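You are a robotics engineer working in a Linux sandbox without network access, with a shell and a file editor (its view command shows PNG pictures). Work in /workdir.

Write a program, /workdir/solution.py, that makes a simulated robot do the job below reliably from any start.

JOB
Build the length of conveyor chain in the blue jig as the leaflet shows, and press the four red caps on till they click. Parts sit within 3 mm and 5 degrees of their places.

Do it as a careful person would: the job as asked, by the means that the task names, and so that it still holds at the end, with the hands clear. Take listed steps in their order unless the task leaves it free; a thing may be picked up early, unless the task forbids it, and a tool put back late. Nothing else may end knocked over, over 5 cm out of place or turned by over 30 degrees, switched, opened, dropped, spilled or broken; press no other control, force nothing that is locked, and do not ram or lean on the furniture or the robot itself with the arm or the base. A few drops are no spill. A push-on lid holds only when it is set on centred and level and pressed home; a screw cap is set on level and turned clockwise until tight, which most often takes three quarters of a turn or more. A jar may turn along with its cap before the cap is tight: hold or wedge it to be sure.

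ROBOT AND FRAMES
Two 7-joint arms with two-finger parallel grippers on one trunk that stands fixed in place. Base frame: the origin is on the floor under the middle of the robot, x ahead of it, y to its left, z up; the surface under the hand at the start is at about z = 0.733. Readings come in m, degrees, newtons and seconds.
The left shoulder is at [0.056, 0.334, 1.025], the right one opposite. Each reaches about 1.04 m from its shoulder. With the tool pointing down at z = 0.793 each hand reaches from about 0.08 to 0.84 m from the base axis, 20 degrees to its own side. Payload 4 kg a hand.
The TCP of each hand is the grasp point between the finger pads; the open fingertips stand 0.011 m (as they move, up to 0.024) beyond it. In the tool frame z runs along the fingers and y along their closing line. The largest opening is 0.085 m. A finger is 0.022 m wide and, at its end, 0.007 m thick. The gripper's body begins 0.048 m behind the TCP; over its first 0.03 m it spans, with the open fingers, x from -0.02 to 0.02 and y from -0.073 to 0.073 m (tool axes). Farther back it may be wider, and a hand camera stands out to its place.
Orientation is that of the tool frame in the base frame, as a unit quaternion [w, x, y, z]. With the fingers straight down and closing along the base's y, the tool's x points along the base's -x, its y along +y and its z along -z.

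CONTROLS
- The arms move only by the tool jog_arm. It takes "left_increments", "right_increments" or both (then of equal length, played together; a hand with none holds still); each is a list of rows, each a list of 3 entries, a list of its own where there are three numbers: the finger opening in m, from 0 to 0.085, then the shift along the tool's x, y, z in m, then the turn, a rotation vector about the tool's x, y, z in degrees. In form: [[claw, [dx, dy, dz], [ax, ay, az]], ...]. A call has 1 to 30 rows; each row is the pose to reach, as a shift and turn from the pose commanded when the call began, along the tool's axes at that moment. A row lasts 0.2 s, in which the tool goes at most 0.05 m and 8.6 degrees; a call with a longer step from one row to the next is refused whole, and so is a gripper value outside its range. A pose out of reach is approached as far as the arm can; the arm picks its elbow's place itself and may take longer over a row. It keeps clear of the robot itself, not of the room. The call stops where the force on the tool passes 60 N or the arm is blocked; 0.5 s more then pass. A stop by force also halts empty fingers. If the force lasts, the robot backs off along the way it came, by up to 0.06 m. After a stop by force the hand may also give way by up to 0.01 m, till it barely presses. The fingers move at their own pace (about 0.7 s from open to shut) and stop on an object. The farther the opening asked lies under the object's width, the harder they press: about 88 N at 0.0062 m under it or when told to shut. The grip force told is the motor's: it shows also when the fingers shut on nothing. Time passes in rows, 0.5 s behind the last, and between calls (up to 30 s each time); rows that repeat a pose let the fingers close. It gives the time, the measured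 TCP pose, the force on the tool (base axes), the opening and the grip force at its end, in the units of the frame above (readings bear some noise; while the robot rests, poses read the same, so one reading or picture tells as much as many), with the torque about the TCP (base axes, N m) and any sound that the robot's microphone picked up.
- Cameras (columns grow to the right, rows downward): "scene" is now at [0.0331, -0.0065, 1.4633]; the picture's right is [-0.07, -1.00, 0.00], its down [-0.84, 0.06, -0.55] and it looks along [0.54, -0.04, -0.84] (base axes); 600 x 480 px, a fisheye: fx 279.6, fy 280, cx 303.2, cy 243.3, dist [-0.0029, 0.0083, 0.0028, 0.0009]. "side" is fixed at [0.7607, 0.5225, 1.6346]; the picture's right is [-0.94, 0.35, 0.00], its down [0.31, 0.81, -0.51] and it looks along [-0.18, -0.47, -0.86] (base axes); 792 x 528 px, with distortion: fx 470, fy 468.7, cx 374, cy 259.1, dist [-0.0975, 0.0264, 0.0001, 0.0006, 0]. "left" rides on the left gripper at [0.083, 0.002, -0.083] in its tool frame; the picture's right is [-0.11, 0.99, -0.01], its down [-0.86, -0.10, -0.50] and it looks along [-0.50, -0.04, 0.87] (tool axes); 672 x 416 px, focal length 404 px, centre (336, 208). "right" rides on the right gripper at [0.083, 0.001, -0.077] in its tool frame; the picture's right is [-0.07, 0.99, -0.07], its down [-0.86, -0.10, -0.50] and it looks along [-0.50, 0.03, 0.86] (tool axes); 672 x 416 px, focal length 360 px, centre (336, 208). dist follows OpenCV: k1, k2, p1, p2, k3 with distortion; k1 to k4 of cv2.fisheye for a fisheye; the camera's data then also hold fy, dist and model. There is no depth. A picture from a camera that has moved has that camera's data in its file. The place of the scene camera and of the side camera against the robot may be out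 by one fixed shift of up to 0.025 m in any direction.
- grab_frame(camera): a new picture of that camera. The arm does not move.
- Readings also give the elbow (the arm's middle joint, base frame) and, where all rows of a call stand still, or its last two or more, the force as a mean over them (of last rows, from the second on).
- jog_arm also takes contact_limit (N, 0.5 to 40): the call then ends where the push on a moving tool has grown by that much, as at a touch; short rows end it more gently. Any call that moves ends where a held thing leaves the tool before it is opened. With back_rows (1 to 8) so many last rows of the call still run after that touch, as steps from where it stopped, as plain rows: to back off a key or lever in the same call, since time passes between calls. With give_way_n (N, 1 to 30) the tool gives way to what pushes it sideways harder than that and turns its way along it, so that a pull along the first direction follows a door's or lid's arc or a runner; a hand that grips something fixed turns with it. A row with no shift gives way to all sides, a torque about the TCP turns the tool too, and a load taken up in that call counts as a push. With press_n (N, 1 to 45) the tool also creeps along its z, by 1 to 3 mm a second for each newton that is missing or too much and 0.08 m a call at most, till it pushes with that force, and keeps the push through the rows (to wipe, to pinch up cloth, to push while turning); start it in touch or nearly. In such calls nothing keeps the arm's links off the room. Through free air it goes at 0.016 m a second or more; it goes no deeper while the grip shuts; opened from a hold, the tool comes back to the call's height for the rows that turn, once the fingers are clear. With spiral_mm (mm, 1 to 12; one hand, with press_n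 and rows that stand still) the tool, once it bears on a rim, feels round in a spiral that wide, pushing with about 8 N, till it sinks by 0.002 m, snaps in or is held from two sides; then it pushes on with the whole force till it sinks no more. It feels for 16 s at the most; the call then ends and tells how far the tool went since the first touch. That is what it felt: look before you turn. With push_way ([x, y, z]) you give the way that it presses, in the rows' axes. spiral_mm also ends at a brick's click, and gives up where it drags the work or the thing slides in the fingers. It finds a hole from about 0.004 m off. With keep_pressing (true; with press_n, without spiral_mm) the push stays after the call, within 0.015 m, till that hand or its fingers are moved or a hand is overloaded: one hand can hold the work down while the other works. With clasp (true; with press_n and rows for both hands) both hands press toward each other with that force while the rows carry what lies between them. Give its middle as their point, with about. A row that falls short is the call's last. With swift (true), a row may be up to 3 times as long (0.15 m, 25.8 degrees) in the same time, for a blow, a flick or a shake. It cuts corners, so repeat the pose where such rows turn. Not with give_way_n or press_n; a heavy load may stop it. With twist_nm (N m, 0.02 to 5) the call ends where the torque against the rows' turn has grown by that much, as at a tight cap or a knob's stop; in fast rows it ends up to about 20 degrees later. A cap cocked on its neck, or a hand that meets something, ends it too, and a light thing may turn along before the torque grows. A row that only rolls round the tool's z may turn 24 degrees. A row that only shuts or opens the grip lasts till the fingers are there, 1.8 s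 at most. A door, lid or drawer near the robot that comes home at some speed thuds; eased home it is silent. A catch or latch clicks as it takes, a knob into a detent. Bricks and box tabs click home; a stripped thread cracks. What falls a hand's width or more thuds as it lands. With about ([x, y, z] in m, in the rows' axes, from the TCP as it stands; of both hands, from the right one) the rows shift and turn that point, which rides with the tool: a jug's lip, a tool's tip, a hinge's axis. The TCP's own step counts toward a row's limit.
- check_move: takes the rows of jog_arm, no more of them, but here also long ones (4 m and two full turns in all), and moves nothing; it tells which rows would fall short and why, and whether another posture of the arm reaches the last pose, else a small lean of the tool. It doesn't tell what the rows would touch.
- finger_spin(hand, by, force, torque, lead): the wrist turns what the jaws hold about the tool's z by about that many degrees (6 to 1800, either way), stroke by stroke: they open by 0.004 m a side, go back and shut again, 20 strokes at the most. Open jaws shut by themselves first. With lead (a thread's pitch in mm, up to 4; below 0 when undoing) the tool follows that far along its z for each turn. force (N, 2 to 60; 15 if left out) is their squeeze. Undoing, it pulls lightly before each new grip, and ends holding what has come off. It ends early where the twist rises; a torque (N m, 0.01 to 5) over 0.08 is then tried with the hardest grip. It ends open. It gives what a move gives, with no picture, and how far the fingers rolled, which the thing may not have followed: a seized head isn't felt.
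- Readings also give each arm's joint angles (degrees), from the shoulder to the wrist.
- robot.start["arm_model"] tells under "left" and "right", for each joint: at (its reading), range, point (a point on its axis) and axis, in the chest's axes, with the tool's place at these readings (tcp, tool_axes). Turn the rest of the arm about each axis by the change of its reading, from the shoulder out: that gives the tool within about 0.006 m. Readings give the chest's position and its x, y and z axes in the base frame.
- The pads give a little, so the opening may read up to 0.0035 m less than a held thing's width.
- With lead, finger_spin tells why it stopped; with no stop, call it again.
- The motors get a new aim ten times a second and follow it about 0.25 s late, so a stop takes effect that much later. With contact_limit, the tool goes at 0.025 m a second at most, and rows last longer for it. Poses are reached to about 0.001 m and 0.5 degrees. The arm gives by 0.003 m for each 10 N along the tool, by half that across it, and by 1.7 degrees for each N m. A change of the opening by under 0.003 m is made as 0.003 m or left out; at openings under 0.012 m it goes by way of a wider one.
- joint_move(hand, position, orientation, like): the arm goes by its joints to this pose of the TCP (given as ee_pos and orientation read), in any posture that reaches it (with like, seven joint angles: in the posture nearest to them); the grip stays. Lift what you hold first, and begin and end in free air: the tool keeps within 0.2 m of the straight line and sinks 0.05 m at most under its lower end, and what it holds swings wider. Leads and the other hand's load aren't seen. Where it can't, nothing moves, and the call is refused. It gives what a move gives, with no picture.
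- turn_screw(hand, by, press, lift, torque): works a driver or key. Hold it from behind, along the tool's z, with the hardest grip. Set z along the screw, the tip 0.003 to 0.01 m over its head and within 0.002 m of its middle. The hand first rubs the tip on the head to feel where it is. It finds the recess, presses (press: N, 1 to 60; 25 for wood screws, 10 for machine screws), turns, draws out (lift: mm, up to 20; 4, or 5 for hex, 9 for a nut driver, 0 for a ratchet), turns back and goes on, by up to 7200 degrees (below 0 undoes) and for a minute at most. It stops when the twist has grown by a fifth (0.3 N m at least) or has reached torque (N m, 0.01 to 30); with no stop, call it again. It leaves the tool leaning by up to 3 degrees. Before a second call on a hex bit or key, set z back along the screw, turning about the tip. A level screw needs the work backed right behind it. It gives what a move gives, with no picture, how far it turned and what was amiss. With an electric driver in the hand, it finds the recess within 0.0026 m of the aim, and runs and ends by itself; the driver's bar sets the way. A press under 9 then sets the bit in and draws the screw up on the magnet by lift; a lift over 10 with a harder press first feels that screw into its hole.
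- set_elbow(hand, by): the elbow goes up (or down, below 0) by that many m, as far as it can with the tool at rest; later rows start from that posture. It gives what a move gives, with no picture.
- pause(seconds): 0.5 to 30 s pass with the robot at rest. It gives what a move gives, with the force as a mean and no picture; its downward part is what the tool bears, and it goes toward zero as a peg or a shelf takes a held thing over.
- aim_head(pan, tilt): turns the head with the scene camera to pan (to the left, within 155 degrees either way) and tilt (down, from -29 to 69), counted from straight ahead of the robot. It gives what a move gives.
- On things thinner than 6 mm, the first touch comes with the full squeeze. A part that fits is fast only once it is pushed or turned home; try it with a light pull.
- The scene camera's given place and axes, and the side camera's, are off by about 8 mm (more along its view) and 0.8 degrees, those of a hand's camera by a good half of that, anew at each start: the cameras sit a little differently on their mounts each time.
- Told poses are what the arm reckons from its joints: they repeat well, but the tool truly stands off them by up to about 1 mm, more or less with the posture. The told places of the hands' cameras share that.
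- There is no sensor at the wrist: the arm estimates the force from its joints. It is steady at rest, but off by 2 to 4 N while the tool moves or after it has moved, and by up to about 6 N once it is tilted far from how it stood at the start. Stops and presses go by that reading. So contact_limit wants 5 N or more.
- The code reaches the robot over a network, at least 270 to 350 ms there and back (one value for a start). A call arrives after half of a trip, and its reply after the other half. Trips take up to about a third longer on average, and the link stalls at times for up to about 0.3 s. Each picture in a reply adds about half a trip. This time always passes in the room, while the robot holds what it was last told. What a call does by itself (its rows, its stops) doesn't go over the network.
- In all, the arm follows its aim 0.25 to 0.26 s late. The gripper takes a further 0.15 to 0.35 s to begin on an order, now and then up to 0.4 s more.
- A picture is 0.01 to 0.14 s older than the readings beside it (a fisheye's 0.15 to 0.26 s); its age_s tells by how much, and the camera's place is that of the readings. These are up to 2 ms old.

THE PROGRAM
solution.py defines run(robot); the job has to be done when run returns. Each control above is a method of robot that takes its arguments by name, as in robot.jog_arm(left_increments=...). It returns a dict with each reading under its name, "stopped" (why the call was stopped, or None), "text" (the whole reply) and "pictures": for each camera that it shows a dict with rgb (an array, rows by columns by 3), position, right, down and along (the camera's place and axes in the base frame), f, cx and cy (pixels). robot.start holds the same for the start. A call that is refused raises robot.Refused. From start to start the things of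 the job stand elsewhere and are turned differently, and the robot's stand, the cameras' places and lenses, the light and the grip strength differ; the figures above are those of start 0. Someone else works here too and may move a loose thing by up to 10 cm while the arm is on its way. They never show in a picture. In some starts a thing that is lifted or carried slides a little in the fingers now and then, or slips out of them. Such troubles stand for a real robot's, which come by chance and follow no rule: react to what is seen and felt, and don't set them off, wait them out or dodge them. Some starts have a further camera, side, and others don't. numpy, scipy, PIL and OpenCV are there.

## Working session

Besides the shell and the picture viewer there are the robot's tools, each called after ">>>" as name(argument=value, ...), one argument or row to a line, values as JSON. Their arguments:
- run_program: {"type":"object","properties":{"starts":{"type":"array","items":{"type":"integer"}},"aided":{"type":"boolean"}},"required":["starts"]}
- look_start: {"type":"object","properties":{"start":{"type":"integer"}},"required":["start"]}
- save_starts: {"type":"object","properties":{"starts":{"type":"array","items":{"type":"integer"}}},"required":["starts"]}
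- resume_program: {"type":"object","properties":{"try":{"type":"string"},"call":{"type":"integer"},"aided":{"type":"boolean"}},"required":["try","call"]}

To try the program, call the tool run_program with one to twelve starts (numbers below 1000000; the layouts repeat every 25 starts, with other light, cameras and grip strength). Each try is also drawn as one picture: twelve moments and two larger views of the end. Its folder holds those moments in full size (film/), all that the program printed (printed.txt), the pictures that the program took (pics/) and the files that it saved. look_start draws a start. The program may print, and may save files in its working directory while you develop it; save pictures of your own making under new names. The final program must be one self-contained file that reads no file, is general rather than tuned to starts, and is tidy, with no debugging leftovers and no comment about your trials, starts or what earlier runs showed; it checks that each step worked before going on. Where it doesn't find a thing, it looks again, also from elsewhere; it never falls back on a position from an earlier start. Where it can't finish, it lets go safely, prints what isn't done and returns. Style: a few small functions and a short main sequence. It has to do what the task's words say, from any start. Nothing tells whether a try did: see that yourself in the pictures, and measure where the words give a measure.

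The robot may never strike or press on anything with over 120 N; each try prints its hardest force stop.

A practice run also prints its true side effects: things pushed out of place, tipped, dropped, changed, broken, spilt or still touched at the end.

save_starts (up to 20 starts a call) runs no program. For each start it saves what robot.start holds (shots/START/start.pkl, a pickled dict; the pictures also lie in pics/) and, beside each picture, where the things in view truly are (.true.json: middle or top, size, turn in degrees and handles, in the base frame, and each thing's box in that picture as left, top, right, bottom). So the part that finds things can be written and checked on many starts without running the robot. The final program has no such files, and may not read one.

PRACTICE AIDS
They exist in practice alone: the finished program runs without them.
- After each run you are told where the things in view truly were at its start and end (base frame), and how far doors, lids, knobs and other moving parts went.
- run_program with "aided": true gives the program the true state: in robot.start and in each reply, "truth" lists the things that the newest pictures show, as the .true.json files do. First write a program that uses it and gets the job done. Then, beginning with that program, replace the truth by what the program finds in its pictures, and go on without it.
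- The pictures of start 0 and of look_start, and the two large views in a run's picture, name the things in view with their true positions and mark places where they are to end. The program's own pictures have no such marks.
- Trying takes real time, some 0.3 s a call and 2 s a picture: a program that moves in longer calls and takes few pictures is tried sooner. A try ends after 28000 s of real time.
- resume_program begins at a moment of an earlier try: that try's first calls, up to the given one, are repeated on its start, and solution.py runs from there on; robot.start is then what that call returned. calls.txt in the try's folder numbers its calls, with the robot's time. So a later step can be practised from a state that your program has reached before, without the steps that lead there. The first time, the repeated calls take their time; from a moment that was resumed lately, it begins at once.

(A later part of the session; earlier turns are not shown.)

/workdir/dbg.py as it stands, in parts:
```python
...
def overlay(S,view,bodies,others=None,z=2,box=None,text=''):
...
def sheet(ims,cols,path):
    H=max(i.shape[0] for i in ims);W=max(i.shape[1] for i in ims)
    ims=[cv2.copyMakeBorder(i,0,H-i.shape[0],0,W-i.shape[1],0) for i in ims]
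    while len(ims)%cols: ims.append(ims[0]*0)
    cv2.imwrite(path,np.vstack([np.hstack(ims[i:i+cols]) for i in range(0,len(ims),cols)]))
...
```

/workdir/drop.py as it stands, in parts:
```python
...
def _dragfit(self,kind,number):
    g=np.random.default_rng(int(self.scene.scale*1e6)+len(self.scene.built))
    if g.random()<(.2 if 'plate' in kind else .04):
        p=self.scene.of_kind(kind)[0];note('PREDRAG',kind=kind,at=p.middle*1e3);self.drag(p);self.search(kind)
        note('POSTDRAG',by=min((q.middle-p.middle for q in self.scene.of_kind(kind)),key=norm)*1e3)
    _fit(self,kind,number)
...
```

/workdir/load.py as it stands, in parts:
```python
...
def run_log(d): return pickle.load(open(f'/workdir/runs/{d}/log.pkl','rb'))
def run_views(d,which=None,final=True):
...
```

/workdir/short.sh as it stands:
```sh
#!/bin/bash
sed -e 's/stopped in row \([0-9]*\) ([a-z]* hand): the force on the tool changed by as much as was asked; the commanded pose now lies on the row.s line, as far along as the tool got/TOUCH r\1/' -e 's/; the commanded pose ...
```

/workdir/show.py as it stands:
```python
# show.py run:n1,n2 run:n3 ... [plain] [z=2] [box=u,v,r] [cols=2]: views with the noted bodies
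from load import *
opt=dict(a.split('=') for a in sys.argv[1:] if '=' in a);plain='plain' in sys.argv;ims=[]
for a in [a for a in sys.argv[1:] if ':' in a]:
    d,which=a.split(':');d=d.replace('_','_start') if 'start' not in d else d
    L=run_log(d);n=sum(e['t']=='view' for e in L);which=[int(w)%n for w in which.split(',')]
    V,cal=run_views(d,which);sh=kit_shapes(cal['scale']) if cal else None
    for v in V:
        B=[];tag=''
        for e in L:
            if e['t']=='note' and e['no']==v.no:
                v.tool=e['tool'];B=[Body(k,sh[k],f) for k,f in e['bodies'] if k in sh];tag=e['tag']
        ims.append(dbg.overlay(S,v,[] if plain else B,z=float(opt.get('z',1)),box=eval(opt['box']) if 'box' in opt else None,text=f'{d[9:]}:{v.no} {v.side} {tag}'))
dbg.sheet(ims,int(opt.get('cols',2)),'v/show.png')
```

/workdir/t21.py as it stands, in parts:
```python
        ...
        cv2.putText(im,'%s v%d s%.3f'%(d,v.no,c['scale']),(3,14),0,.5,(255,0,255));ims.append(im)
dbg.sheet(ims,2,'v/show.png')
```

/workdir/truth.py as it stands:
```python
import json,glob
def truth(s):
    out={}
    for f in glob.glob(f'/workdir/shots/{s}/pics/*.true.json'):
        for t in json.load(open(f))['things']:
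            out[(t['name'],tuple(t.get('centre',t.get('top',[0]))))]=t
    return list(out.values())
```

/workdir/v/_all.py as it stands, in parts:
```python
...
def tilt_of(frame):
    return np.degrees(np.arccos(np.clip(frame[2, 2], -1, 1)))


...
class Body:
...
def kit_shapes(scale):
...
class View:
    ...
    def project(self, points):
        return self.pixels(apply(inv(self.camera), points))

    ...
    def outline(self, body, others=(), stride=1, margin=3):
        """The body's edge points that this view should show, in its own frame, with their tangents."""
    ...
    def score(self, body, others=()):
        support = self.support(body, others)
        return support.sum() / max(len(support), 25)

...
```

>>> run_program(
  starts=[100,101,102,103,105,106,107,109,111,112,113,123],
)

```text
start 100: the program ran to its end; ended at 1222 s after 389 calls; force stops 0; side effects: none; picture: runs/017_start100/film.png
truly, at the start (base frame, m): pin link middle [0.659, 0.065, 0.755], turned -178.0 degrees; pin link middle [0.484, 0.17, 0.755], turned -118.0 degrees; bush link middle [0.42, 0.001, 0.745], turned -77.0 degrees; bush link middle [0.621, 0.264, 0.745], turned 86.0 degrees; bush link middle [0.721, 0.412, 0.745], turned 120.0 degrees; chain roller middle [0.432, 0.317, 0.741], turned 61.0 degrees; chain roller middle [0.719, 0.012, 0.741], turned 110.0 degrees; chain roller middle [0.636, 0.011, 0.741], turned 17.0 degrees; chain roller middle [0.504, -0.109, 0.741], turned 62.0 degrees; chain roller middle [0.678, 0.158, 0.741], turned -160.0 degrees; chain roller middle [0.406, -0.152, 0.741], turned 20.0 degrees; inner plate middle [0.544, -0.278, 0.752], turned -68.0 degrees; inner plate middle [0.599, -0.279, 0.752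], turned 81.0 degrees; inner plate middle [0.714, -0.281, 0.752], turned 107.0 degrees; outer plate middle [0.649, -0.283, 0.752], turned -92.0 degrees; outer plate middle [0.765, -0.285, 0.752], turned -84.0 degrees
truly, at the end (base frame, m): pin link middle [0.57, 0.086, 0.77], turned -84.0 degrees; pin link middle [0.579, -0.011, 0.77], turned -85.0 degrees; bush link middle [0.566, 0.135, 0.766], turned -85.0 degrees; bush link middle [0.575, 0.037, 0.766], turned 95.0 degrees; bush link middle [0.584, -0.059, 0.766], turned 96.0 degrees; chain roller middle [0.182, 0.003, 0.054], turned 91.0 degrees; chain roller middle [0.564, 0.159, 0.766], turned 40.0 degrees; chain roller middle [0.577, 0.013, 0.766], turned -177.0 degrees; chain roller middle [0.568, 0.111, 0.766], turned 0.0 degrees; chain roller middle [0.573, 0.061, 0.766], turned -173.0 degrees; chain roller middle [0.454, 0.155, 0.748], turned -116.0 degrees; inner plate middle [0.544, -0.278, 0.752], turned -68.0 degrees; inner plate middle [0.599, -0.279, 0.752], turned 81.0 degrees; inner plate middle [0.714, -0.281, 0.752], turned 107.0 degrees; outer plate middle [0.649, -0.283, 0.752], turned -92.0 degrees; outer plate middle [0.765, -0.285, 0.752], turned -84.0 degrees
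Giving up: the roller could not be built in.
Not fitted: roller, roller, inner plate, inner plate, inner plate, out
real 3146 cpu 780

start 101: the program ran to its end; ended at 563 s after 219 calls; force stops 0; side effects: none; picture: runs/017_start101/film.png
truly, at the start (base frame, m): pin link middle [0.578, 0.193, 0.749], turned 175.0 degrees; pin link middle [0.665, 0.178, 0.749], turned 125.0 degrees; bush link middle [0.536, 0.055, 0.738], turned -118.0 degrees; bush link middle [0.693, 0.271, 0.738], turned 136.0 degrees; bush link middle [0.851, 0.297, 0.738], turned -81.0 degrees; chain roller middle [0.451, -0.105, 0.733], turned 107.0 degrees; chain roller middle [0.71, -0.165, 0.733], turned -100.0 degrees; chain roller middle [0.69, 0.052, 0.733], turned 99.0 degrees; chain roller middle [0.716, -0.097, 0.733], turned -64.0 degrees; chain roller middle [0.949, -0.317, 0.733], turned -126.0 degrees; chain roller middle [0.759, -0.044, 0.733], turned 111.0 degrees; inner plate middle [0.486, -0.393, 0.743], turned 95.0 degrees; inner plate middle [0.554, -0.391, 0.743], turned -98.0 degrees; inner plate middle [0.747, -0.392, 0.743], turned 84.0 degrees; outer plate middle [0.678, -0.389, 0.743], turned 84.0 degrees; outer plate middle [0.616, -0.399, 0.743], turned -87.0 degrees
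truly, at the end (base frame, m): pin link middle [0.623, -0.133, 0.765], turned 89.0 degrees; pin link middle [0.625, -0.027, 0.765], turned 89.0 degrees; bush link middle [0.622, -0.185, 0.76], turned -92.0 degrees; bush link middle [0.627, 0.026, 0.76], turned 89.0 degrees; bush link middle [0.624, -0.08, 0.76], turned -92.0 degrees; chain roller middle [0.451, -0.105, 0.733], turned 107.0 degrees; chain roller middle [0.71, -0.165, 0.733], turned -100.0 degrees; chain roller middle [0.627, 0.0, 0.76], turned 68.0 degrees; chain roller middle [0.628, 0.053, 0.76], turned -65.0 degrees; chain roller middle [0.949, -0.317, 0.733], turned -126.0 degrees; chain roller middle [0.625, -0.053, 0.76], turned 49.0 degrees; inner plate middle [0.486, -0.393, 0.743], turned 95.0 degrees; inner plate middle [0.554, -0.391, 0.743], turned -98.0 degrees; inner plate middle [0.747, -0.392, 0.743], turned 84.0 degrees; outer plate middle [0.678, -0.389, 0.743], turned 84.0 degrees; outer plate middle [0.616, -0.399, 0.743], turned -87.0 degrees
Giving up: the roller lies where the fingers can't get at it.
Not fitted: roller, roller, roller, inner plate, inner plate, inner pl
real 448 cpu 47

start 102: the program ran to its end; ended at 1219 s after 337 calls; force stops 0; side effects: none; picture: runs/017_start102/film.png
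truly, at the start (base frame, m): pin link middle [0.378, 0.065, 0.753], turned -141.0 degrees; pin link middle [0.519, 0.187, 0.753], turned -135.0 degrees; bush link middle [0.725, 0.008, 0.743], turned 14.0 degrees; bush link middle [0.696, 0.092, 0.743], turned 151.0 degrees; bush link middle [0.711, 0.261, 0.743], turned -74.0 degrees; chain roller middle [0.448, -0.029, 0.739], turned -123.0 degrees; chain roller middle [0.416, -0.091, 0.739], turned -79.0 degrees; chain roller middle [0.772, 0.155, 0.739], turned 24.0 degrees; chain roller middle [0.745, -0.05, 0.739], turned 118.0 degrees; chain roller middle [0.701, 0.168, 0.739], turned 114.0 degrees; chain roller middle [0.536, -0.081, 0.739], turned 105.0 degrees; inner plate middle [0.488, -0.268, 0.748], turned -117.0 degrees; inner plate middle [0.719, -0.305, 0.748], turned -104.0 degrees; inner plate middle [0.605, -0.289, 0.748], turned 103.0 degrees; outer plate middle [0.66, -0.305, 0.748], turned 92.0 degrees; outer plate middle [0.546, -0.284, 0.748], turned -110.0 degrees
truly, at the end (base frame, m): pin link middle [0.609, -0.1, 0.768], turned -87.0 degrees; pin link middle [0.603, -0.004, 0.768], turned -86.0 degrees; bush link middle [0.612, -0.148, 0.763], turned 94.0 degrees; bush link middle [0.6, 0.044, 0.763], turned 93.0 degrees; bush link middle [0.606, -0.052, 0.763], turned -86.0 degrees; chain roller middle [0.604, -0.028, 0.763], turned -149.0 degrees; chain roller middle [0.435, -0.096, 0.746], turned -106.0 degrees; chain roller middle [0.61, -0.125, 0.763], turned -101.0 degrees; chain roller middle [0.608, -0.075, 0.763], turned 92.0 degrees; chain roller middle [0.599, 0.067, 0.763], turned 73.0 degrees; chain roller middle [0.602, 0.02, 0.763], turned 168.0 degrees; inner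 plate middle [0.488, -0.268, 0.748], turned -117.0 degrees; inner plate middle [0.719, -0.305, 0.748], turned -104.0 degrees; inner plate middle [0.605, -0.289, 0.748], turned 103.0 degrees; outer plate middle [0.66, -0.305, 0.748], turned 92.0 degrees; outer plate middle [0.546, -0.284, 0.748], turned -110.0 degrees
Giving up: the roller could not be built in.
Not fitted: roller, inner plate, inner plate, inner plate, outer plate
real 4308 cpu 1570

start 103: the program ran to its end; ended at 1312 s after 374 calls; force stops 0; side effects: none; picture: runs/017_start103/film.png
truly, at the start (base frame, m): pin link middle [0.619, 0.203, 0.752], turned 66.0 degrees; pin link middle [0.521, 0.241, 0.752], turned 23.0 degrees; bush link middle [0.343, 0.133, 0.743], turned -1.0 degrees; bush link middle [0.682, 0.344, 0.743], turned 18.0 degrees; bush link middle [0.739, 0.265, 0.743], turned 118.0 degrees; chain roller middle [0.784, 0.009, 0.739], turned 104.0 degrees; chain roller middle [0.478, -0.177, 0.739], turned 44.0 degrees; chain roller middle [0.504, 0.045, 0.739], turned -125.0 degrees; chain roller middle [0.484, 0.001, 0.739], turned 62.0 degrees; chain roller middle [0.399, -0.032, 0.739], turned 71.0 degrees; chain roller middle [0.816, -0.2, 0.739], turned -152.0 degrees; inner plate middle [0.801, -0.306, 0.747], turned 104.0 degrees; inner plate middle [0.632, -0.35, 0.747], turned 100.0 degrees; inner plate middle [0.685, -0.333, 0.747], turned 138.0 degrees; outer plate middle [0.749, -0.324, 0.747], turned 132.0 degrees; outer plate middle [0.577, -0.361, 0.747], turned 98.0 degrees
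truly, at the end (base frame, m): pin link middle [0.578, 0.006, 0.767], turned 97.0 degrees; pin link middle [0.59, -0.088, 0.767], turned 96.0 degrees; bush link middle [0.595, -0.135, 0.763], turned -83.0 degrees; bush link middle [0.573, 0.053, 0.763], turned 96.0 degrees; bush link middle [0.584, -0.042, 0.763], turned 97.0 degrees; chain roller middle [0.57, 0.076, 0.763], turned 81.0 degrees; chain roller middle [0.581, -0.018, 0.763], turned 20.0 degrees; chain roller middle [0.464, -0.231, 0.739], turned -72.0 degrees; chain roller middle [0.587, -0.066, 0.763], turned 129.0 degrees; chain roller middle [0.575, 0.029, 0.763], turned 48.0 degrees; chain roller middle [0.592, -0.112, 0.763], turned 95.0 degrees; inner plate middle [0.801, -0.306, 0.747], turned 104.0 degrees; inner plate middle [0.632, -0.35, 0.747], turned 100.0 degrees; inner plate middle [0.685, -0.333, 0.747], turned 138.0 degrees; outer plate middle [0.749, -0.324, 0.747], turned 132.0 degrees; outer plate middle [0.577, -0.361, 0.747], turned 98.0 degrees
Giving up: the roller could not be built in.
Not fitted: roller, inner plate, inner plate, inner plate, outer plate
real 3461 cpu 962

start 105: the program ran to its end; ended at 1296 s after 402 calls; force stops 0; side effects: none; picture: runs/017_start105/film.png
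truly, at the start (base frame, m): pin link middle [0.418, 0.163, 0.745], turned -82.0 degrees; pin link middle [0.592, 0.29, 0.745], turned 170.0 degrees; bush link middle [0.734, 0.153, 0.735], turned -90.0 degrees; bush link middle [0.749, -0.288, 0.735], turned -30.0 degrees; bush link middle [0.858, 0.265, 0.735], turned -86.0 degrees; chain roller middle [0.582, 0.143, 0.73], turned -74.0 degrees; chain roller middle [0.522, -0.095, 0.73], turned 96.0 degrees; chain roller middle [0.419, 0.077, 0.73], turned -96.0 degrees; chain roller middle [0.908, 0.166, 0.73], turned -89.0 degrees; chain roller middle [0.503, -0.022, 0.73], turned -24.0 degrees; chain roller middle [0.642, -0.249, 0.73], turned 58.0 degrees; inner plate middle [0.662, -0.407, 0.74], turned -76.0 degrees; inner plate middle [0.539, -0.376, 0.74], turned 71.0 degrees; inner plate middle [0.6, -0.392, 0.74], turned 78.0 degrees; outer plate middle [0.484, -0.365, 0.74], turned -75.0 degrees; outer plate middle [0.714, -0.415, 0.74], turned -84.0 degrees
truly, at the end (base frame, m): pin link middle [0.611, -0.052, 0.76], turned -95.0 degrees; pin link middle [0.601, -0.149, 0.76], turned 85.0 degrees; bush link middle [0.597, -0.197, 0.755], turned -96.0 degrees; bush link middle [0.606, -0.1, 0.755], turned -96.0 degrees; bush link middle [0.615, -0.003, 0.755], turned -94.0 degrees; chain roller middle [1.021, 0.382, 0.738], turned -111.0 degrees; chain roller middle [0.603, -0.124, 0.755], turned 166.0 degrees; chain roller middle [0.614, -0.027, 0.755], turned -132.0 degrees; chain roller middle [0.6, -0.173, 0.755], turned 154.0 degrees; chain roller middle [0.609, -0.075, 0.755], turned -89.0 degrees; chain roller middle [0.618, 0.022, 0.755], turned 53.0 degrees; inner plate middle [0.662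, -0.407, 0.74], turned -76.0 degrees; inner plate middle [0.539, -0.376, 0.74], turned 71.0 degrees; inner plate middle [0.6, -0.392, 0.74], turned 78.0 degrees; outer plate middle [0.484, -0.365, 0.74], turned -75.0 degrees; outer plate middle [0.714, -0.415, 0.74], turned -84.0 degrees
Giving up: the roller could not be built in.
Not fitted: roller, inner plate, inner plate, inner plate, outer plate
real 3130 cpu 837

start 106: the program ran to its end; ended at 1647 s after 487 calls; force stops 0; side effects: chain cap1 on the floor; picture: runs/017_start106/film.png
truly, at the start (base frame, m): pin link middle [0.701, 0.307, 0.744], turned -2.0 degrees; pin link middle [0.816, 0.173, 0.744], turned -6.0 degrees; bush link middle [0.682, 0.177, 0.735], turned 137.0 degrees; bush link middle [0.378, 0.067, 0.735], turned -27.0 degrees; bush link middle [0.676, -0.137, 0.735], turned -87.0 degrees; chain roller middle [0.755, -0.209, 0.73], turned -127.0 degrees; chain roller middle [0.883, 0.249, 0.73], turned -39.0 degrees; chain roller middle [0.498, -0.075, 0.73], turned 7.0 degrees; chain roller middle [0.447, -0.13, 0.73], turned -127.0 degrees; chain roller middle [0.645, -0.256, 0.73], turned 158.0 degrees; chain roller middle [0.727, -0.022, 0.73], turned -102.0 degrees; inner plate middle [0.508, -0.318, 0.739], turned 67.0 degrees; inner plate middle [0.663, -0.406, 0.739], turned -118.0 degrees; inner plate middle [0.56, -0.349, 0.739], turned -114.0 degrees; outer plate middle [0.717, -0.445, 0.739], turned -152.0 degrees; outer plate middle [0.607, -0.376, 0.739], turned 35.0 degrees
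truly, at the end (base frame, m): pin link middle [0.626, 0.005, 0.76], turned -98.0 degrees; pin link middle [0.613, -0.094, 0.76], turned -97.0 degrees; bush link middle [0.608, -0.143, 0.755], turned 84.0 degrees; bush link middle [0.632, 0.054, 0.755], turned -96.0 degrees; bush link middle [0.619, -0.045, 0.755], turned -97.0 degrees; chain roller middle [0.622, -0.02, 0.755], turned -163.0 degrees; chain roller middle [0.865, 0.269, 0.73], turned 115.0 degrees; chain roller middle [0.63, 0.029, 0.755], turned 66.0 degrees; chain roller middle [0.611, -0.118, 0.755], turned -179.0 degrees; chain roller middle [0.616, -0.069, 0.755], turned 28.0 degrees; chain roller middle [0.635, 0.078, 0.755], turned -169.0 degrees; inner plate middle [0.508, -0.318, 0.739], turned 67.0 degrees; inner plate middle [0.663, -0.406, 0.739], turned -118.0 degrees; inner plate middle [0.56, -0.349, 0.739], turned -114.0 degrees; outer plate middle [0.717, -0.445, 0.739], turned -152.0 degrees; outer plate middle [0.607, -0.376, 0.739], turned 35.0 degrees
Giving up: the roller could not be built in.
Not fitted: roller, inner plate, inner plate, inner plate, outer plate
real 4085 cpu 1252

start 107: the program ran to its end; ended at 2788 s after 742 calls; force stops 0; side effects: none; picture: runs/017_start107/film.png
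truly, at the start (base frame, m): pin link middle [0.507, 0.254, 0.761], turned 179.0 degrees; pin link middle [0.581, 0.365, 0.761], turned 173.0 degrees; bush link middle [0.674, 0.248, 0.751], turned -149.0 degrees; bush link middle [0.686, 0.403, 0.751], turned -113.0 degrees; bush link middle [0.576, 0.268, 0.751], turned -73.0 degrees; chain roller middle [0.704, 0.197, 0.746], turned -35.0 degrees; chain roller middle [0.835, 0.273, 0.746], turned 62.0 degrees; chain roller middle [0.574, -0.032, 0.746], turned -116.0 degrees; chain roller middle [0.736, 0.109, 0.746], turned -43.0 degrees; chain roller middle [0.57, -0.13, 0.746], turned 13.0 degrees; chain roller middle [0.831, -0.065, 0.746], turned 93.0 degrees; inner plate middle [0.614, -0.253, 0.756], turned 94.0 degrees; inner plate middle [0.669, -0.256, 0.756], turned 91.0 degrees; inner plate middle [0.724, -0.25, 0.756], turned -108.0 degrees; outer plate middle [0.78, -0.257, 0.756], turned 102.0 degrees; outer plate middle [0.838, -0.253, 0.756], turned 93.0 degrees
truly, at the end (base frame, m): pin link middle [0.676, -0.017, 0.777], turned 102.0 degrees; pin link middle [0.654, 0.084, 0.777], turned 103.0 degrees; bush link middle [0.687, -0.067, 0.772], turned -78.0 degrees; bush link middle [0.666, 0.034, 0.772], turned -77.0 degrees; bush link middle [0.643, 0.135, 0.772], turned -77.0 degrees; chain roller middle [0.637, 0.16, 0.773], turned -23.0 degrees; chain roller middle [0.682, -0.042, 0.773], turned 14.0 degrees; chain roller middle [0.648, 0.11, 0.773], turned -133.0 degrees; chain roller middle [0.66, 0.059, 0.773], turned -61.0 degrees; chain roller middle [0.672, 0.009, 0.773], turned 10.0 degrees; chain roller middle [0.693, -0.092, 0.773], turned 20.0 degrees; inner plate middle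 [0.643, 0.134, 0.783], turned -78.0 degrees; inner plate middle [0.687, -0.067, 0.783], turned 102.0 degrees; inner plate middle [0.666, 0.033, 0.783], turned -77.0 degrees; outer plate middle [0.654, 0.085, 0.788], turned -77.0 degrees; outer plate middle [0.601, -0.1, 0.741], turned 26.0 degrees
Giving up: the outer plate could not be built in.
Not fitted: outer plate, cap, cap, cap, cap
real 4092 cpu 1004

start 109: the program ran to its end; ended at 1666 s after 622 calls; force stops 0; side effects: none; picture: runs/017_start109/film.png
truly, at the start (base frame, m): pin link middle [0.595, 0.184, 0.755], turned -40.0 degrees; pin link middle [0.462, -0.107, 0.755], turned 54.0 degrees; bush link middle [0.568, 0.289, 0.744], turned -177.0 degrees; bush link middle [0.88, 0.17, 0.744], turned -121.0 degrees; bush link middle [0.797, -0.037, 0.744], turned 112.0 degrees; chain roller middle [0.775, 0.038, 0.739], turned 81.0 degrees; chain roller middle [0.79, -0.124, 0.739], turned -94.0 degrees; chain roller middle [0.715, -0.119, 0.739], turned -104.0 degrees; chain roller middle [0.683, 0.047, 0.739], turned -75.0 degrees; chain roller middle [0.672, -0.077, 0.739], turned 164.0 degrees; chain roller middle [0.749, 0.234, 0.739], turned -170.0 degrees; inner plate middle [0.695, -0.379, 0.747], turned -69.0 degrees; inner plate middle [0.513, -0.403, 0.747], turned 86.0 degrees; inner plate middle [0.579, -0.391, 0.747], turned -72.0 degrees; outer plate middle [0.453, -0.411, 0.747], turned 97.0 degrees; outer plate middle [0.639, -0.387, 0.747], turned -91.0 degrees
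truly, at the end (base frame, m): pin link middle [0.605, -0.043, 0.772], turned -98.0 degrees; pin link middle [0.59, -0.151, 0.772], turned -98.0 degrees; bush link middle [0.612, 0.011, 0.767], turned -97.0 degrees; bush link middle [0.582, -0.205, 0.767], turned -99.0 degrees; bush link middle [0.598, -0.097, 0.767], turned 82.0 degrees; chain roller middle [0.616, 0.038, 0.767], turned 27.0 degrees; chain roller middle [0.578, -0.232, 0.767], turned -27.0 degrees; chain roller middle [0.586, -0.178, 0.767], turned -180.0 degrees; chain roller middle [0.602, -0.07, 0.767], turned -159.0 degrees; chain roller middle [0.609, -0.016, 0.767], turned -145.0 degrees; chain roller middle [0.595, -0.124, 0.767], turned -155.0 degrees; inner plate middle [0.612, 0.011, 0.778], turned 82.0 degrees; inner plate middle [0.599, -0.097, 0.778], turned 82.0 degrees; inner plate middle [0.583, -0.205, 0.778], turned -99.0 degrees; outer plate middle [0.605, -0.043, 0.784], turned 82.0 degrees; outer plate middle [0.59, -0.151, 0.784], turned -98.0 degrees
The chain is built and its caps clicked.
real 1747 cpu 143

start 111: the program ran to its end; ended at 1430 s after 556 calls; force stops 0; side effects: none; picture: runs/017_start111/film.png
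truly, at the start (base frame, m): pin link middle [0.362, 0.068, 0.753], turned -150.0 degrees; pin link middle [0.649, 0.285, 0.753], turned -42.0 degrees; bush link middle [0.72, -0.039, 0.744], turned 37.0 degrees; bush link middle [0.495, 0.21, 0.744], turned 82.0 degrees; bush link middle [0.515, 0.32, 0.744], turned -113.0 degrees; chain roller middle [0.474, 0.083, 0.739], turned 170.0 degrees; chain roller middle [0.701, 0.188, 0.739], turned 103.0 degrees; chain roller middle [0.709, 0.325, 0.739], turned 113.0 degrees; chain roller middle [0.763, -0.143, 0.739], turned 35.0 degrees; chain roller middle [0.833, 0.328, 0.739], turned -70.0 degrees; chain roller middle [0.622, -0.072, 0.739], turned -156.0 degrees; inner plate middle [0.478, -0.303, 0.749], turned -109.0 degrees; inner plate middle [0.593, -0.32, 0.749], turned 74.0 degrees; inner plate middle [0.716, -0.344, 0.749], turned 86.0 degrees; outer plate middle [0.657, -0.328, 0.749], turned 67.0 degrees; outer plate middle [0.534, -0.306, 0.749], turned 77.0 degrees
truly, at the end (base frame, m): pin link middle [0.57, -0.055, 0.769], turned -92.0 degrees; pin link middle [0.573, 0.047, 0.769], turned -92.0 degrees; bush link middle [0.567, -0.105, 0.764], turned 87.0 degrees; bush link middle [0.572, -0.004, 0.764], turned 88.0 degrees; bush link middle [0.575, 0.097, 0.764], turned -91.0 degrees; chain roller middle [0.575, 0.071, 0.765], turned -135.0 degrees; chain roller middle [0.571, -0.029, 0.765], turned 161.0 degrees; chain roller middle [0.573, 0.021, 0.765], turned 51.0 degrees; chain roller middle [0.566, -0.13, 0.765], turned -27.0 degrees; chain roller middle [0.569, -0.081, 0.765], turned 42.0 degrees; chain roller middle [0.576, 0.122, 0.765], turned -157.0 degrees; inner plate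 middle [0.568, -0.105, 0.775], turned 87.0 degrees; inner plate middle [0.575, 0.097, 0.775], turned 89.0 degrees; inner plate middle [0.572, -0.004, 0.775], turned 88.0 degrees; outer plate middle [0.573, 0.046, 0.78], turned 88.0 degrees; outer plate middle [0.57, -0.055, 0.78], turned 88.0 degrees
The chain is built and its caps clicked.
real 1489 cpu 116

start 112: the program ran to its end; ended at 265 s after 87 calls; force stops 0; side effects: none; picture: runs/017_start112/film.png
truly, at the start (base frame, m): pin link middle [0.59, 0.241, 0.757], turned 22.0 degrees; pin link middle [0.827, 0.194, 0.757], turned -102.0 degrees; bush link middle [0.602, 0.141, 0.747], turned -1.0 degrees; bush link middle [0.933, 0.192, 0.747], turned -11.0 degrees; bush link middle [0.732, 0.083, 0.747], turned -12.0 degrees; chain roller middle [0.738, 0.251, 0.742], turned -162.0 degrees; chain roller middle [0.761, 0.002, 0.742], turned -54.0 degrees; chain roller middle [0.528, -0.056, 0.742], turned -168.0 degrees; chain roller middle [0.809, 0.125, 0.742], turned -111.0 degrees; chain roller middle [0.522, -0.147, 0.742], turned -150.0 degrees; chain roller middle [0.717, -0.141, 0.742], turned -84.0 degrees; inner plate middle [0.564, -0.395, 0.752], turned 91.0 degrees; inner plate middle [0.614, -0.381, 0.752], turned 101.0 degrees; inner plate middle [0.669, -0.368, 0.752], turned 105.0 degrees; outer plate middle [0.725, -0.355, 0.752], turned -79.0 degrees; outer plate middle [0.778, -0.34, 0.752], turned 117.0 degrees
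truly, at the end (base frame, m): pin link middle [0.618, -0.012, 0.772], turned 81.0 degrees; pin link middle [0.489, 0.06, 0.745], turned -127.0 degrees; bush link middle [0.602, 0.141, 0.747], turned -1.0 degrees; bush link middle [0.933, 0.192, 0.747], turned -11.0 degrees; bush link middle [0.732, 0.083, 0.747], turned -12.0 degrees; chain roller middle [0.738, 0.251, 0.742], turned -162.0 degrees; chain roller middle [0.761, 0.002, 0.742], turned -54.0 degrees; chain roller middle [0.528, -0.056, 0.742], turned -168.0 degrees; chain roller middle [0.809, 0.125, 0.742], turned -111.0 degrees; chain roller middle [0.522, -0.147, 0.742], turned -150.0 degrees; chain roller middle [0.717, -0.141, 0.742], turned -84.0 degrees; inner plate middle [0.564, -0.395, 0.752], turned 91.0 degrees; inner plate middle [0.614, -0.381, 0.752], turned 101.0 degrees; inner plate middle [0.669, -0.368, 0.752], turned 105.0 degrees; outer plate middle [0.725, -0.355, 0.752], turned -79.0 degrees; outer plate middle [0.778, -0.34, 0.752], turned 117.0 degrees
Giving up: no further pin link was found.
Not fitted: pin link, bush link, bush link, bush link, roller, roller,
real 237 cpu 38

start 113: the program ran to its end; ended at 2432 s after 734 calls; force stops 0; side effects: none; picture: runs/017_start113/film.png
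truly, at the start (base frame, m): pin link middle [0.459, 0.312, 0.761], turned -83.0 degrees; pin link middle [0.628, 0.138, 0.761], turned 148.0 degrees; bush link middle [0.692, 0.255, 0.75], turned -172.0 degrees; bush link middle [0.412, 0.022, 0.75], turned -87.0 degrees; bush link middle [0.722, 0.104, 0.75], turned 1.0 degrees; chain roller middle [0.419, 0.109, 0.745], turned -14.0 degrees; chain roller middle [0.471, 0.184, 0.745], turned 105.0 degrees; chain roller middle [0.679, -0.502, 0.745], turned 34.0 degrees; chain roller middle [0.424, -0.329, 0.745], turned -49.0 degrees; chain roller middle [0.35, -0.177, 0.745], turned -12.0 degrees; chain roller middle [0.659, 0.066, 0.745], turned -173.0 degrees; inner plate middle [0.495, -0.344, 0.755], turned -108.0 degrees; inner plate middle [0.665, -0.373, 0.755], turned 71.0 degrees; inner plate middle [0.605, -0.372, 0.755], turned -96.0 degrees; outer plate middle [0.547, -0.359, 0.755], turned 72.0 degrees; outer plate middle [0.721, -0.388, 0.755], turned 79.0 degrees
truly, at the end (base frame, m): pin link middle [0.568, -0.107, 0.777], turned 84.0 degrees; pin link middle [0.579, -0.003, 0.777], turned 84.0 degrees; bush link middle [0.585, 0.05, 0.772], turned -96.0 degrees; bush link middle [0.574, -0.054, 0.772], turned -96.0 degrees; bush link middle [0.562, -0.16, 0.772], turned -96.0 degrees; chain roller middle [0.582, 0.024, 0.772], turned 40.0 degrees; chain roller middle [0.577, -0.028, 0.772], turned 39.0 degrees; chain roller middle [0.571, -0.08, 0.772], turned 28.0 degrees; chain roller middle [0.565, -0.133, 0.772], turned -115.0 degrees; chain roller middle [0.559, -0.185, 0.772], turned 27.0 degrees; chain roller middle [0.588, 0.077, 0.772], turned -179.0 degrees; inner plate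 middle [0.563, -0.159, 0.783], turned -97.0 degrees; inner plate middle [0.585, 0.051, 0.783], turned 84.0 degrees; inner plate middle [0.574, -0.054, 0.783], turned -97.0 degrees; outer plate middle [0.579, -0.002, 0.788], turned 84.0 degrees; outer plate middle [0.568, -0.107, 0.788], turned 84.0 degrees
Giving up: the cap could not be built in.
Not fitted: cap
real 4230 cpu 1156

start 123: the program ran to its end; ended at 1528 s after 544 calls; force stops 0; side effects: none; picture: runs/017_start123/film.png
truly, at the start (base frame, m): pin link middle [0.416, -0.02, 0.751], turned 101.0 degrees; pin link middle [0.708, 0.122, 0.751], turned -140.0 degrees; bush link middle [0.901, 0.183, 0.742], turned -54.0 degrees; bush link middle [0.5, 0.056, 0.742], turned 85.0 degrees; bush link middle [0.548, 0.213, 0.742], turned 117.0 degrees; chain roller middle [0.706, 0.008, 0.738], turned 138.0 degrees; chain roller middle [0.786, 0.167, 0.738], turned -93.0 degrees; chain roller middle [0.509, -0.038, 0.738], turned 69.0 degrees; chain roller middle [0.404, -0.174, 0.738], turned 18.0 degrees; chain roller middle [0.774, -0.056, 0.738], turned 89.0 degrees; chain roller middle [0.682, -0.186, 0.738], turned -120.0 degrees; inner plate middle [0.486, -0.32, 0.749], turned 88.0 degrees; inner plate middle [0.735, -0.373, 0.749], turned 84.0 degrees; inner plate middle [0.676, -0.363, 0.749], turned 85.0 degrees; outer plate middle [0.613, -0.348, 0.749], turned 83.0 degrees; outer plate middle [0.546, -0.334, 0.749], turned 81.0 degrees
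truly, at the end (base frame, m): pin link middle [0.606, -0.026, 0.766], turned 81.0 degrees; pin link middle [0.59, -0.119, 0.766], turned -99.0 degrees; bush link middle [0.613, 0.02, 0.761], turned -99.0 degrees; bush link middle [0.582, -0.166, 0.761], turned -100.0 degrees; bush link middle [0.598, -0.073, 0.761], turned 81.0 degrees; chain roller middle [0.594, -0.096, 0.762], turned 8.0 degrees; chain roller middle [0.617, 0.043, 0.762], turned -132.0 degrees; chain roller middle [0.609, -0.003, 0.762], turned 120.0 degrees; chain roller middle [0.578, -0.188, 0.762], turned 83.0 degrees; chain roller middle [0.601, -0.049, 0.762], turned 4.0 degrees; chain roller middle [0.586, -0.143, 0.762], turned 170.0 degrees; inner plate middle [0.582, -0.166, 0.771], turned 81.0 degrees; inner plate middle [0.597, -0.073, 0.771], turned 81.0 degrees; inner plate middle [0.613, 0.021, 0.771], turned 80.0 degrees; outer plate middle [0.605, -0.026, 0.776], turned 80.0 degrees; outer plate middle [0.59, -0.119, 0.776], turned 81.0 degrees
The chain is built and its caps clicked.
real 1811 cpu 269
```

```bash
cd /workdir && python3 story.py 017 | sed 's/!Giving up.*/GIVEUP/; s/!longer/!lg/g; s/!missed/!ms/g'; grep -h -A0 "^PREDRAG\|^POSTDRAG\|^drag" runs/017_*/notes.txt | grep -B2 POST | grep -v '^--' | sed 's/at=.*//' | paste - - - | sed 's/PREDRAG kind=//;s/POSTDRAG//;s/drag shift=//'
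```

```text
100 pin link c17(0;0) D s1 c19(0;0) K
100 roller c34(0;1) D s1 c36(0;1) !ms s1 c38(0;1) K
100 roller c44(0;1) D s6T c51(0;1) !met c52(0;1) c53(35;1) c54(39;1) K
100 roller c57(0;1) D c58(;7) !lg c59(;3) !lg s1T c61(;7) !lg c62(94;7) !ms c63(91;9) !room c64(;7) !lg c65(90;9) !ms s1T c67(;5) !lg s1T c69(;1) !lg GIVEUP
101 bush link c20(0;0) !ms s1 c22(0;0) K
101 roller c37(0;1) K !lies
102 roller c38(0;1) D s1T c40(;7) !lg c41(90;7) s2T c44(0;1) !slipped c45(0;1) K
102 roller c51(90;7) !ms s2T c54(;7) !lg s1T c56(;8) !lg s1T !held up !held up !held up !held up !held up !held up !held up GIVEUP
103 roller c29(0;1) D s4T c34(0;1) K
103 roller c43(0;1) D s4T c48(0;1) K
103 roller c51(90;6) c52(0;1) K
103 roller c55(;11) !lg c56(;6) !lg s1T c58(;2) !lg c59(;7) !lg c60(;7) !lg c61(;9) !lg c62(;9) !lg DRAG s1T c64(;5) !lg s1T c66(;7) !lg GIVEUP
105 pin link c14(0;0) !ms s1 c16(0;0) K
105 bush link c25(0;0) D s1T c27(0;0) K
105 bush link c30(105;7) s1 c32(0;0) K
105 roller c38(0;1) D s6T c45(0;1) K
105 roller c57(90;7) !ms c58(;1) !lg c59(;7) !lg s1T c61(;10) !lg c62(;10) !lg !lies c63(93;7) !ms s1T c65(;5) !lg c66(;5) !lg c67(96;7) !ms s1T GIVEUP
106 pin link c14(0;1) K DRAG s1
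106 bush link c21(0;0) D s1 c23(0;0) K
106 bush link c29(0;1) D s1 c31(0;1) K
106 roller c37(0;1) !slipped s1 c39(0;1) K
106 roller c42(0;1) !slipped c43(0;1) K
106 roller c46(0;1) !slipped s1T c48(;7) !lg c49(;7) !lg s4T c54(0;1) !slipped s5T c60(90;3) K
106 roller c63(;3) !lg s1T c65(0;1) K
106 roller c68(;5) !lg s4T DRAG s1T c74(;2) !lg s1T c76(100;7) !ms s4T c81(;4) !lg s1T DRAG s1T c84(;7) !lg s1T c86(;7) !lg s1T c88(;9) !lg s1T DRAG GIVEUP
107 inner plate c47(0;1) D s3T c51(0;1) K
107 inner plate c54(0;1) D s1T c56(0;1) K
107 inner plate c59(0;1) D s2T c62(;1) !lg s2T c65(0;3) K
107 outer plate c71(0;5) D s2T DRAG s5 DRAG s7 DRAG s21 !lies s5T DRAG s21 !lies s5T DRAG s7T DRAG s7T DRAG GIVEUP
109 pin link c17(0;1) !ms s1 c19(0;1) D s1T c21(103;6) s1 c23(0;1) K
109 bush link c32(0;2) !slipped s1 c34(0;2) !slipped s1 c36(0;2) !slipped s1 c38(0;2) K
109 roller c47(0;1) D s1T c49(0;1) K
109 roller c52(0;1) D s1 c54(0;1) K
109 inner plate c63(0;1) D s1 c65(0;1) K
109 outer plate c74(0;1) D s1T c76(0;1) K DRAG s1T
111 bush link c26(0;0) D s1 c28(16;2) K
111 roller c34(0;1) !ms s1 c36(0;1) D s1 c38(0;1) K
111 roller c41(0;1) D s1 c43(0;1) K
111 inner plate c61(0;1) D s2T c64(0;1) K
111 outer plate c67(0;1) K DRAG s1
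111 cap c74(0;0) D s1 c76(0;0) K
112 pin link c14(0;1) D s1T c16(0;1) K
113 pin link c17(0;0) D s1T c19(103;6) s1 c21(0;0) K
113 bush link c30(0;1) D s1T c32(105;12) !met c33(105;14) !met c34(105;16) s1T c36(105;6) !ms s1T c38(105;8) !ms s1T c40(105;10) !ms s1T DRAG s1T c43(105;6) s1 c45(0;0) K
113 roller c57(0;1) !ms s1 c59(0;1) K
113 outer plate c80(0;1) K DRAG s1
113 cap c93(0;1) D s16T !lies s1T !lies s1T !lies s1T !lies s2T !lies s2 !lies s2 !lies s4 !lies s4T !lies s7T GIVEUP
123 bush link c20(0;0) D s1T c22(0;0) K
123 bush link c25(;2) !lg s1 c27(0;2) K
123 bush link c30(105;6) !ms s1T c32(105;8) !ms s1T c34(105;10) !ms s1T DRAG s1T c37(105;7) s1 c39(0;1) K
[15.87, 12.18, 0.0]	 by=[16.93, 12.04, 0.01]	drag shift=[7.65, -18.48, 0.0]
 by=[-0.18, -0.36, 0.0]	[19.83, 2.61, 0.0]	POSTDRAG by=[20.04, 2.52, 0.0]
[19.83, 2.61, 0.0]	 by=[21.03, 0.69, -0.01]	
```

```bash
cd /workdir && cat > finds.py <<'E'
# finds.py run_start ... : crops of what searches newly found
from load import *
ims=[]
for d in sys.argv[1:]:
    d,*lo=d.split(':');d=d.replace('_','_start');L=run_log(d);c=[e for e in L if e['t']=='cal'][0];sh=kit_shapes(c['scale']);old=[];n=0
    for e in L:
        if e['t']=='state': old+=[f[:3,3] for k,f in e['loose']]
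        if e['t']=='note' and e['tag']=='search':
            for k,f in e['bodies']:
                if all(norm(f[:3,3]-o)>.012 for o in old):
                    old.append(f[:3,3])
                    if e['no']<int((lo or [0])[0]) or n>7: continue
                    (v,),_=run_views(d,[e['no']]);p=Body(k,sh[k],f);u=np.clip(v.project(p.middle),62,v.size-63).astype(int);n+=1
                    ims.append(dbg.overlay(S,v,[p],z=1.6,box=(*u,60),text='%s:%d t%d %.2f n%d'%(d[9:],e['no'],tilt_of(f),v.score(p),len(v.outline(p)[0]))))
dbg.sheet(ims,8,'v/show.png')
E
python3 finds.py 017_100:44 017_102 017_103 017_105:38 017_106:46 017_107:59 017_112 017_113:93
```

```text
(no output)
```

View /workdir/v/show.png

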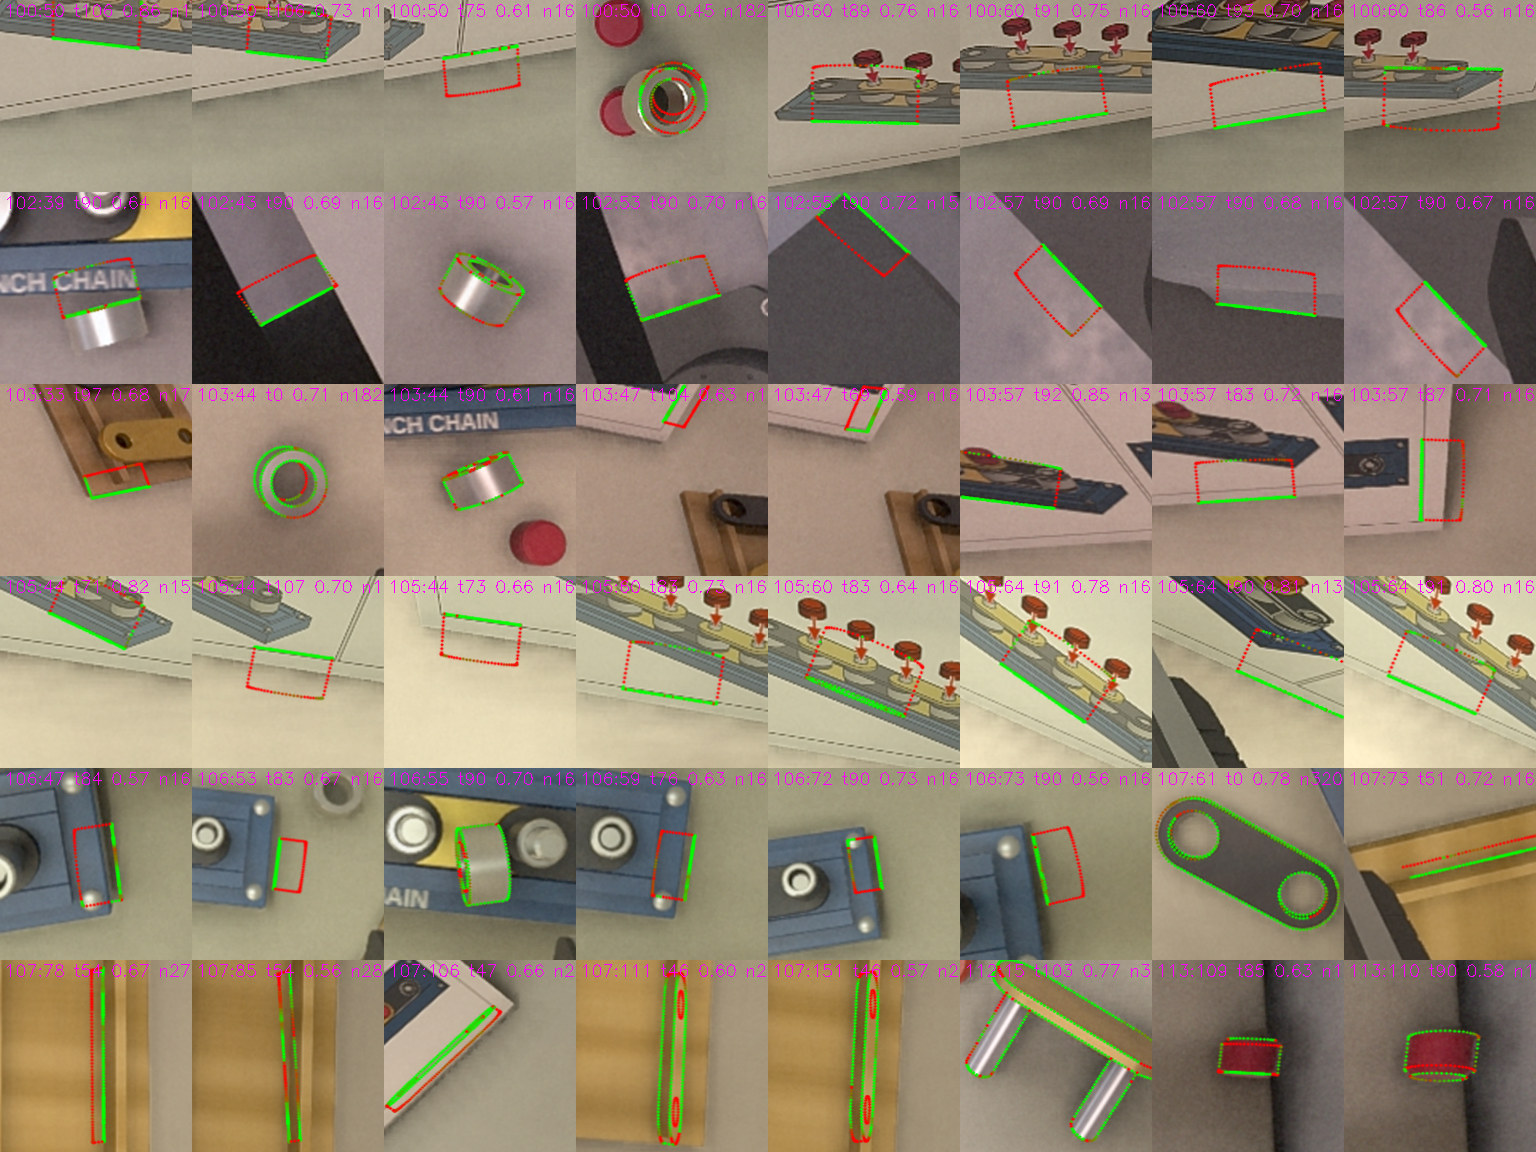

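```bash
cd /workdir && sed -n '/^close v30/,/^search v31/p;/^close v37/,/^search v38/p' runs/017_start123/notes.txt | ./short.sh 130 | sed -n '2,6p;11,14p'; echo; sed -n '/^close v41/,/^search v42/p;/^close v51/,/^search v52/p' runs/017_start102/notes.txt | ./short.sh 130 | sed -n '4,12p;17,21p'; grep -m2 -B1 "held up" runs/017_start102/notes.txt | cut -c1-200 | head -2; python3 show.py 017_123:30,31 017_102:51,52 cols=4 z=.7
```

```text
  155 jog r 414.8 [.5053,.0842,.8483] H-46 L-15 R-0 g73.2 F [1.3,1.4,.7]
  156 jog r 418.8 [.5055,.0851,.7681] H-46 L-15 R-0 g73.2 F [1.5,2.3,1.2] cl=10
  157 jog r 422.3 [.5057,.0853,.7556] H-46 L-15 R-0 g74.5 F [.7,1.2,4.1] cl=6
  158 jog r 423.5 [.5057,.0851,.7558] H-46 L-15 R-0 g74.5 F [.5,1.6,3.4]
PRINT Trying again: the fingers missed the bush link.
search v31 lost=None lacks=True
close v37 sup 0.69 402 cost=6.8 tilt=[105]
  208 jog l 660.7 [.5356,.0782,.848] H-46 L-15 R-0 g73.2 F [.8,1.6,1.5]
  209 jog l 664.7 [.5354,.0782,.7684] H-46 L-15 R-0 g73.2 F [-.1,-.5,2.3] cl=10

  228 jog l 635.3 [.5497,-.0806,.7662] H16 L10 R-0 g38.9 F [.0,.4,.9] cl=6
  229 jog l 637.6 [.5496,-.0807,.7665] H16 L10 R-0 g29.3 F [-.2,.6,1.0]
  230 jog l 640.0 [.5499,-.0804,.8613] H16 L10 R-0 g29.3 F [-.7,.7,-.8]
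  231 joi l 643.0 [.41,.1121,.8637] H45 L-2 R-0 g29.3 F [.8,.7,.4]
  232 jog l 646.9 [.4105,.1124,.7911] H45 L-2 R-0 g29.3 F [-.5,.8,.2] cl=10
  233 jog l 652.1 [.4108,.1118,.7695] H45 L-2 R-0 g29.3 F [-.7,-.6,2.1] cl=6 TOUCH r22
  234 jog l 653.6 [.4106,.112,.7695] H45 L-2 R-0 g38.9 F [-.9,-.4,1.3]
  235 jog l 656.2 [.4096,.1121,.8515] H45 L-2 R-0 g38.9 F [-.3,2.1,-.6]
  236 jog l 658.1 [.4099,.1122,.8513] H45 L-2 R-0 g85.3 F [-.1,2.3,-.8]
  304 jog l 865.1 [.2632,.1527,.7765] H13 L-30 R0 g24.1 F [.2,.4,.5] cl=10
  305 jog l 868.6 [.2632,.153,.7619] H13 L-30 R0 g24.1 F [.5,.3,-.2] cl=6
  306 jog l 870.0 [.2632,.153,.762] H13 L-30 R0 g8.4 F [.4,.1,-.3]
PRINT Trying again: the fingers missed the roller.
  307 jog l 872.6 [.2629,.1534,.8514] H13 L-30 R0 g8.4 F [-1.6,1.1,.2]
  328 jog l 1027.0 [0.0781, 0.4108, 0.8681] H-131 L48 R7 g85.3 F [0.2, 0.1, -1.8] left hand out of reach, approached as far as the arm can: row 16 (row 16: the arm would meet the robot's body; short b
PRINT Trying again: the left arm was held up on its way.
```

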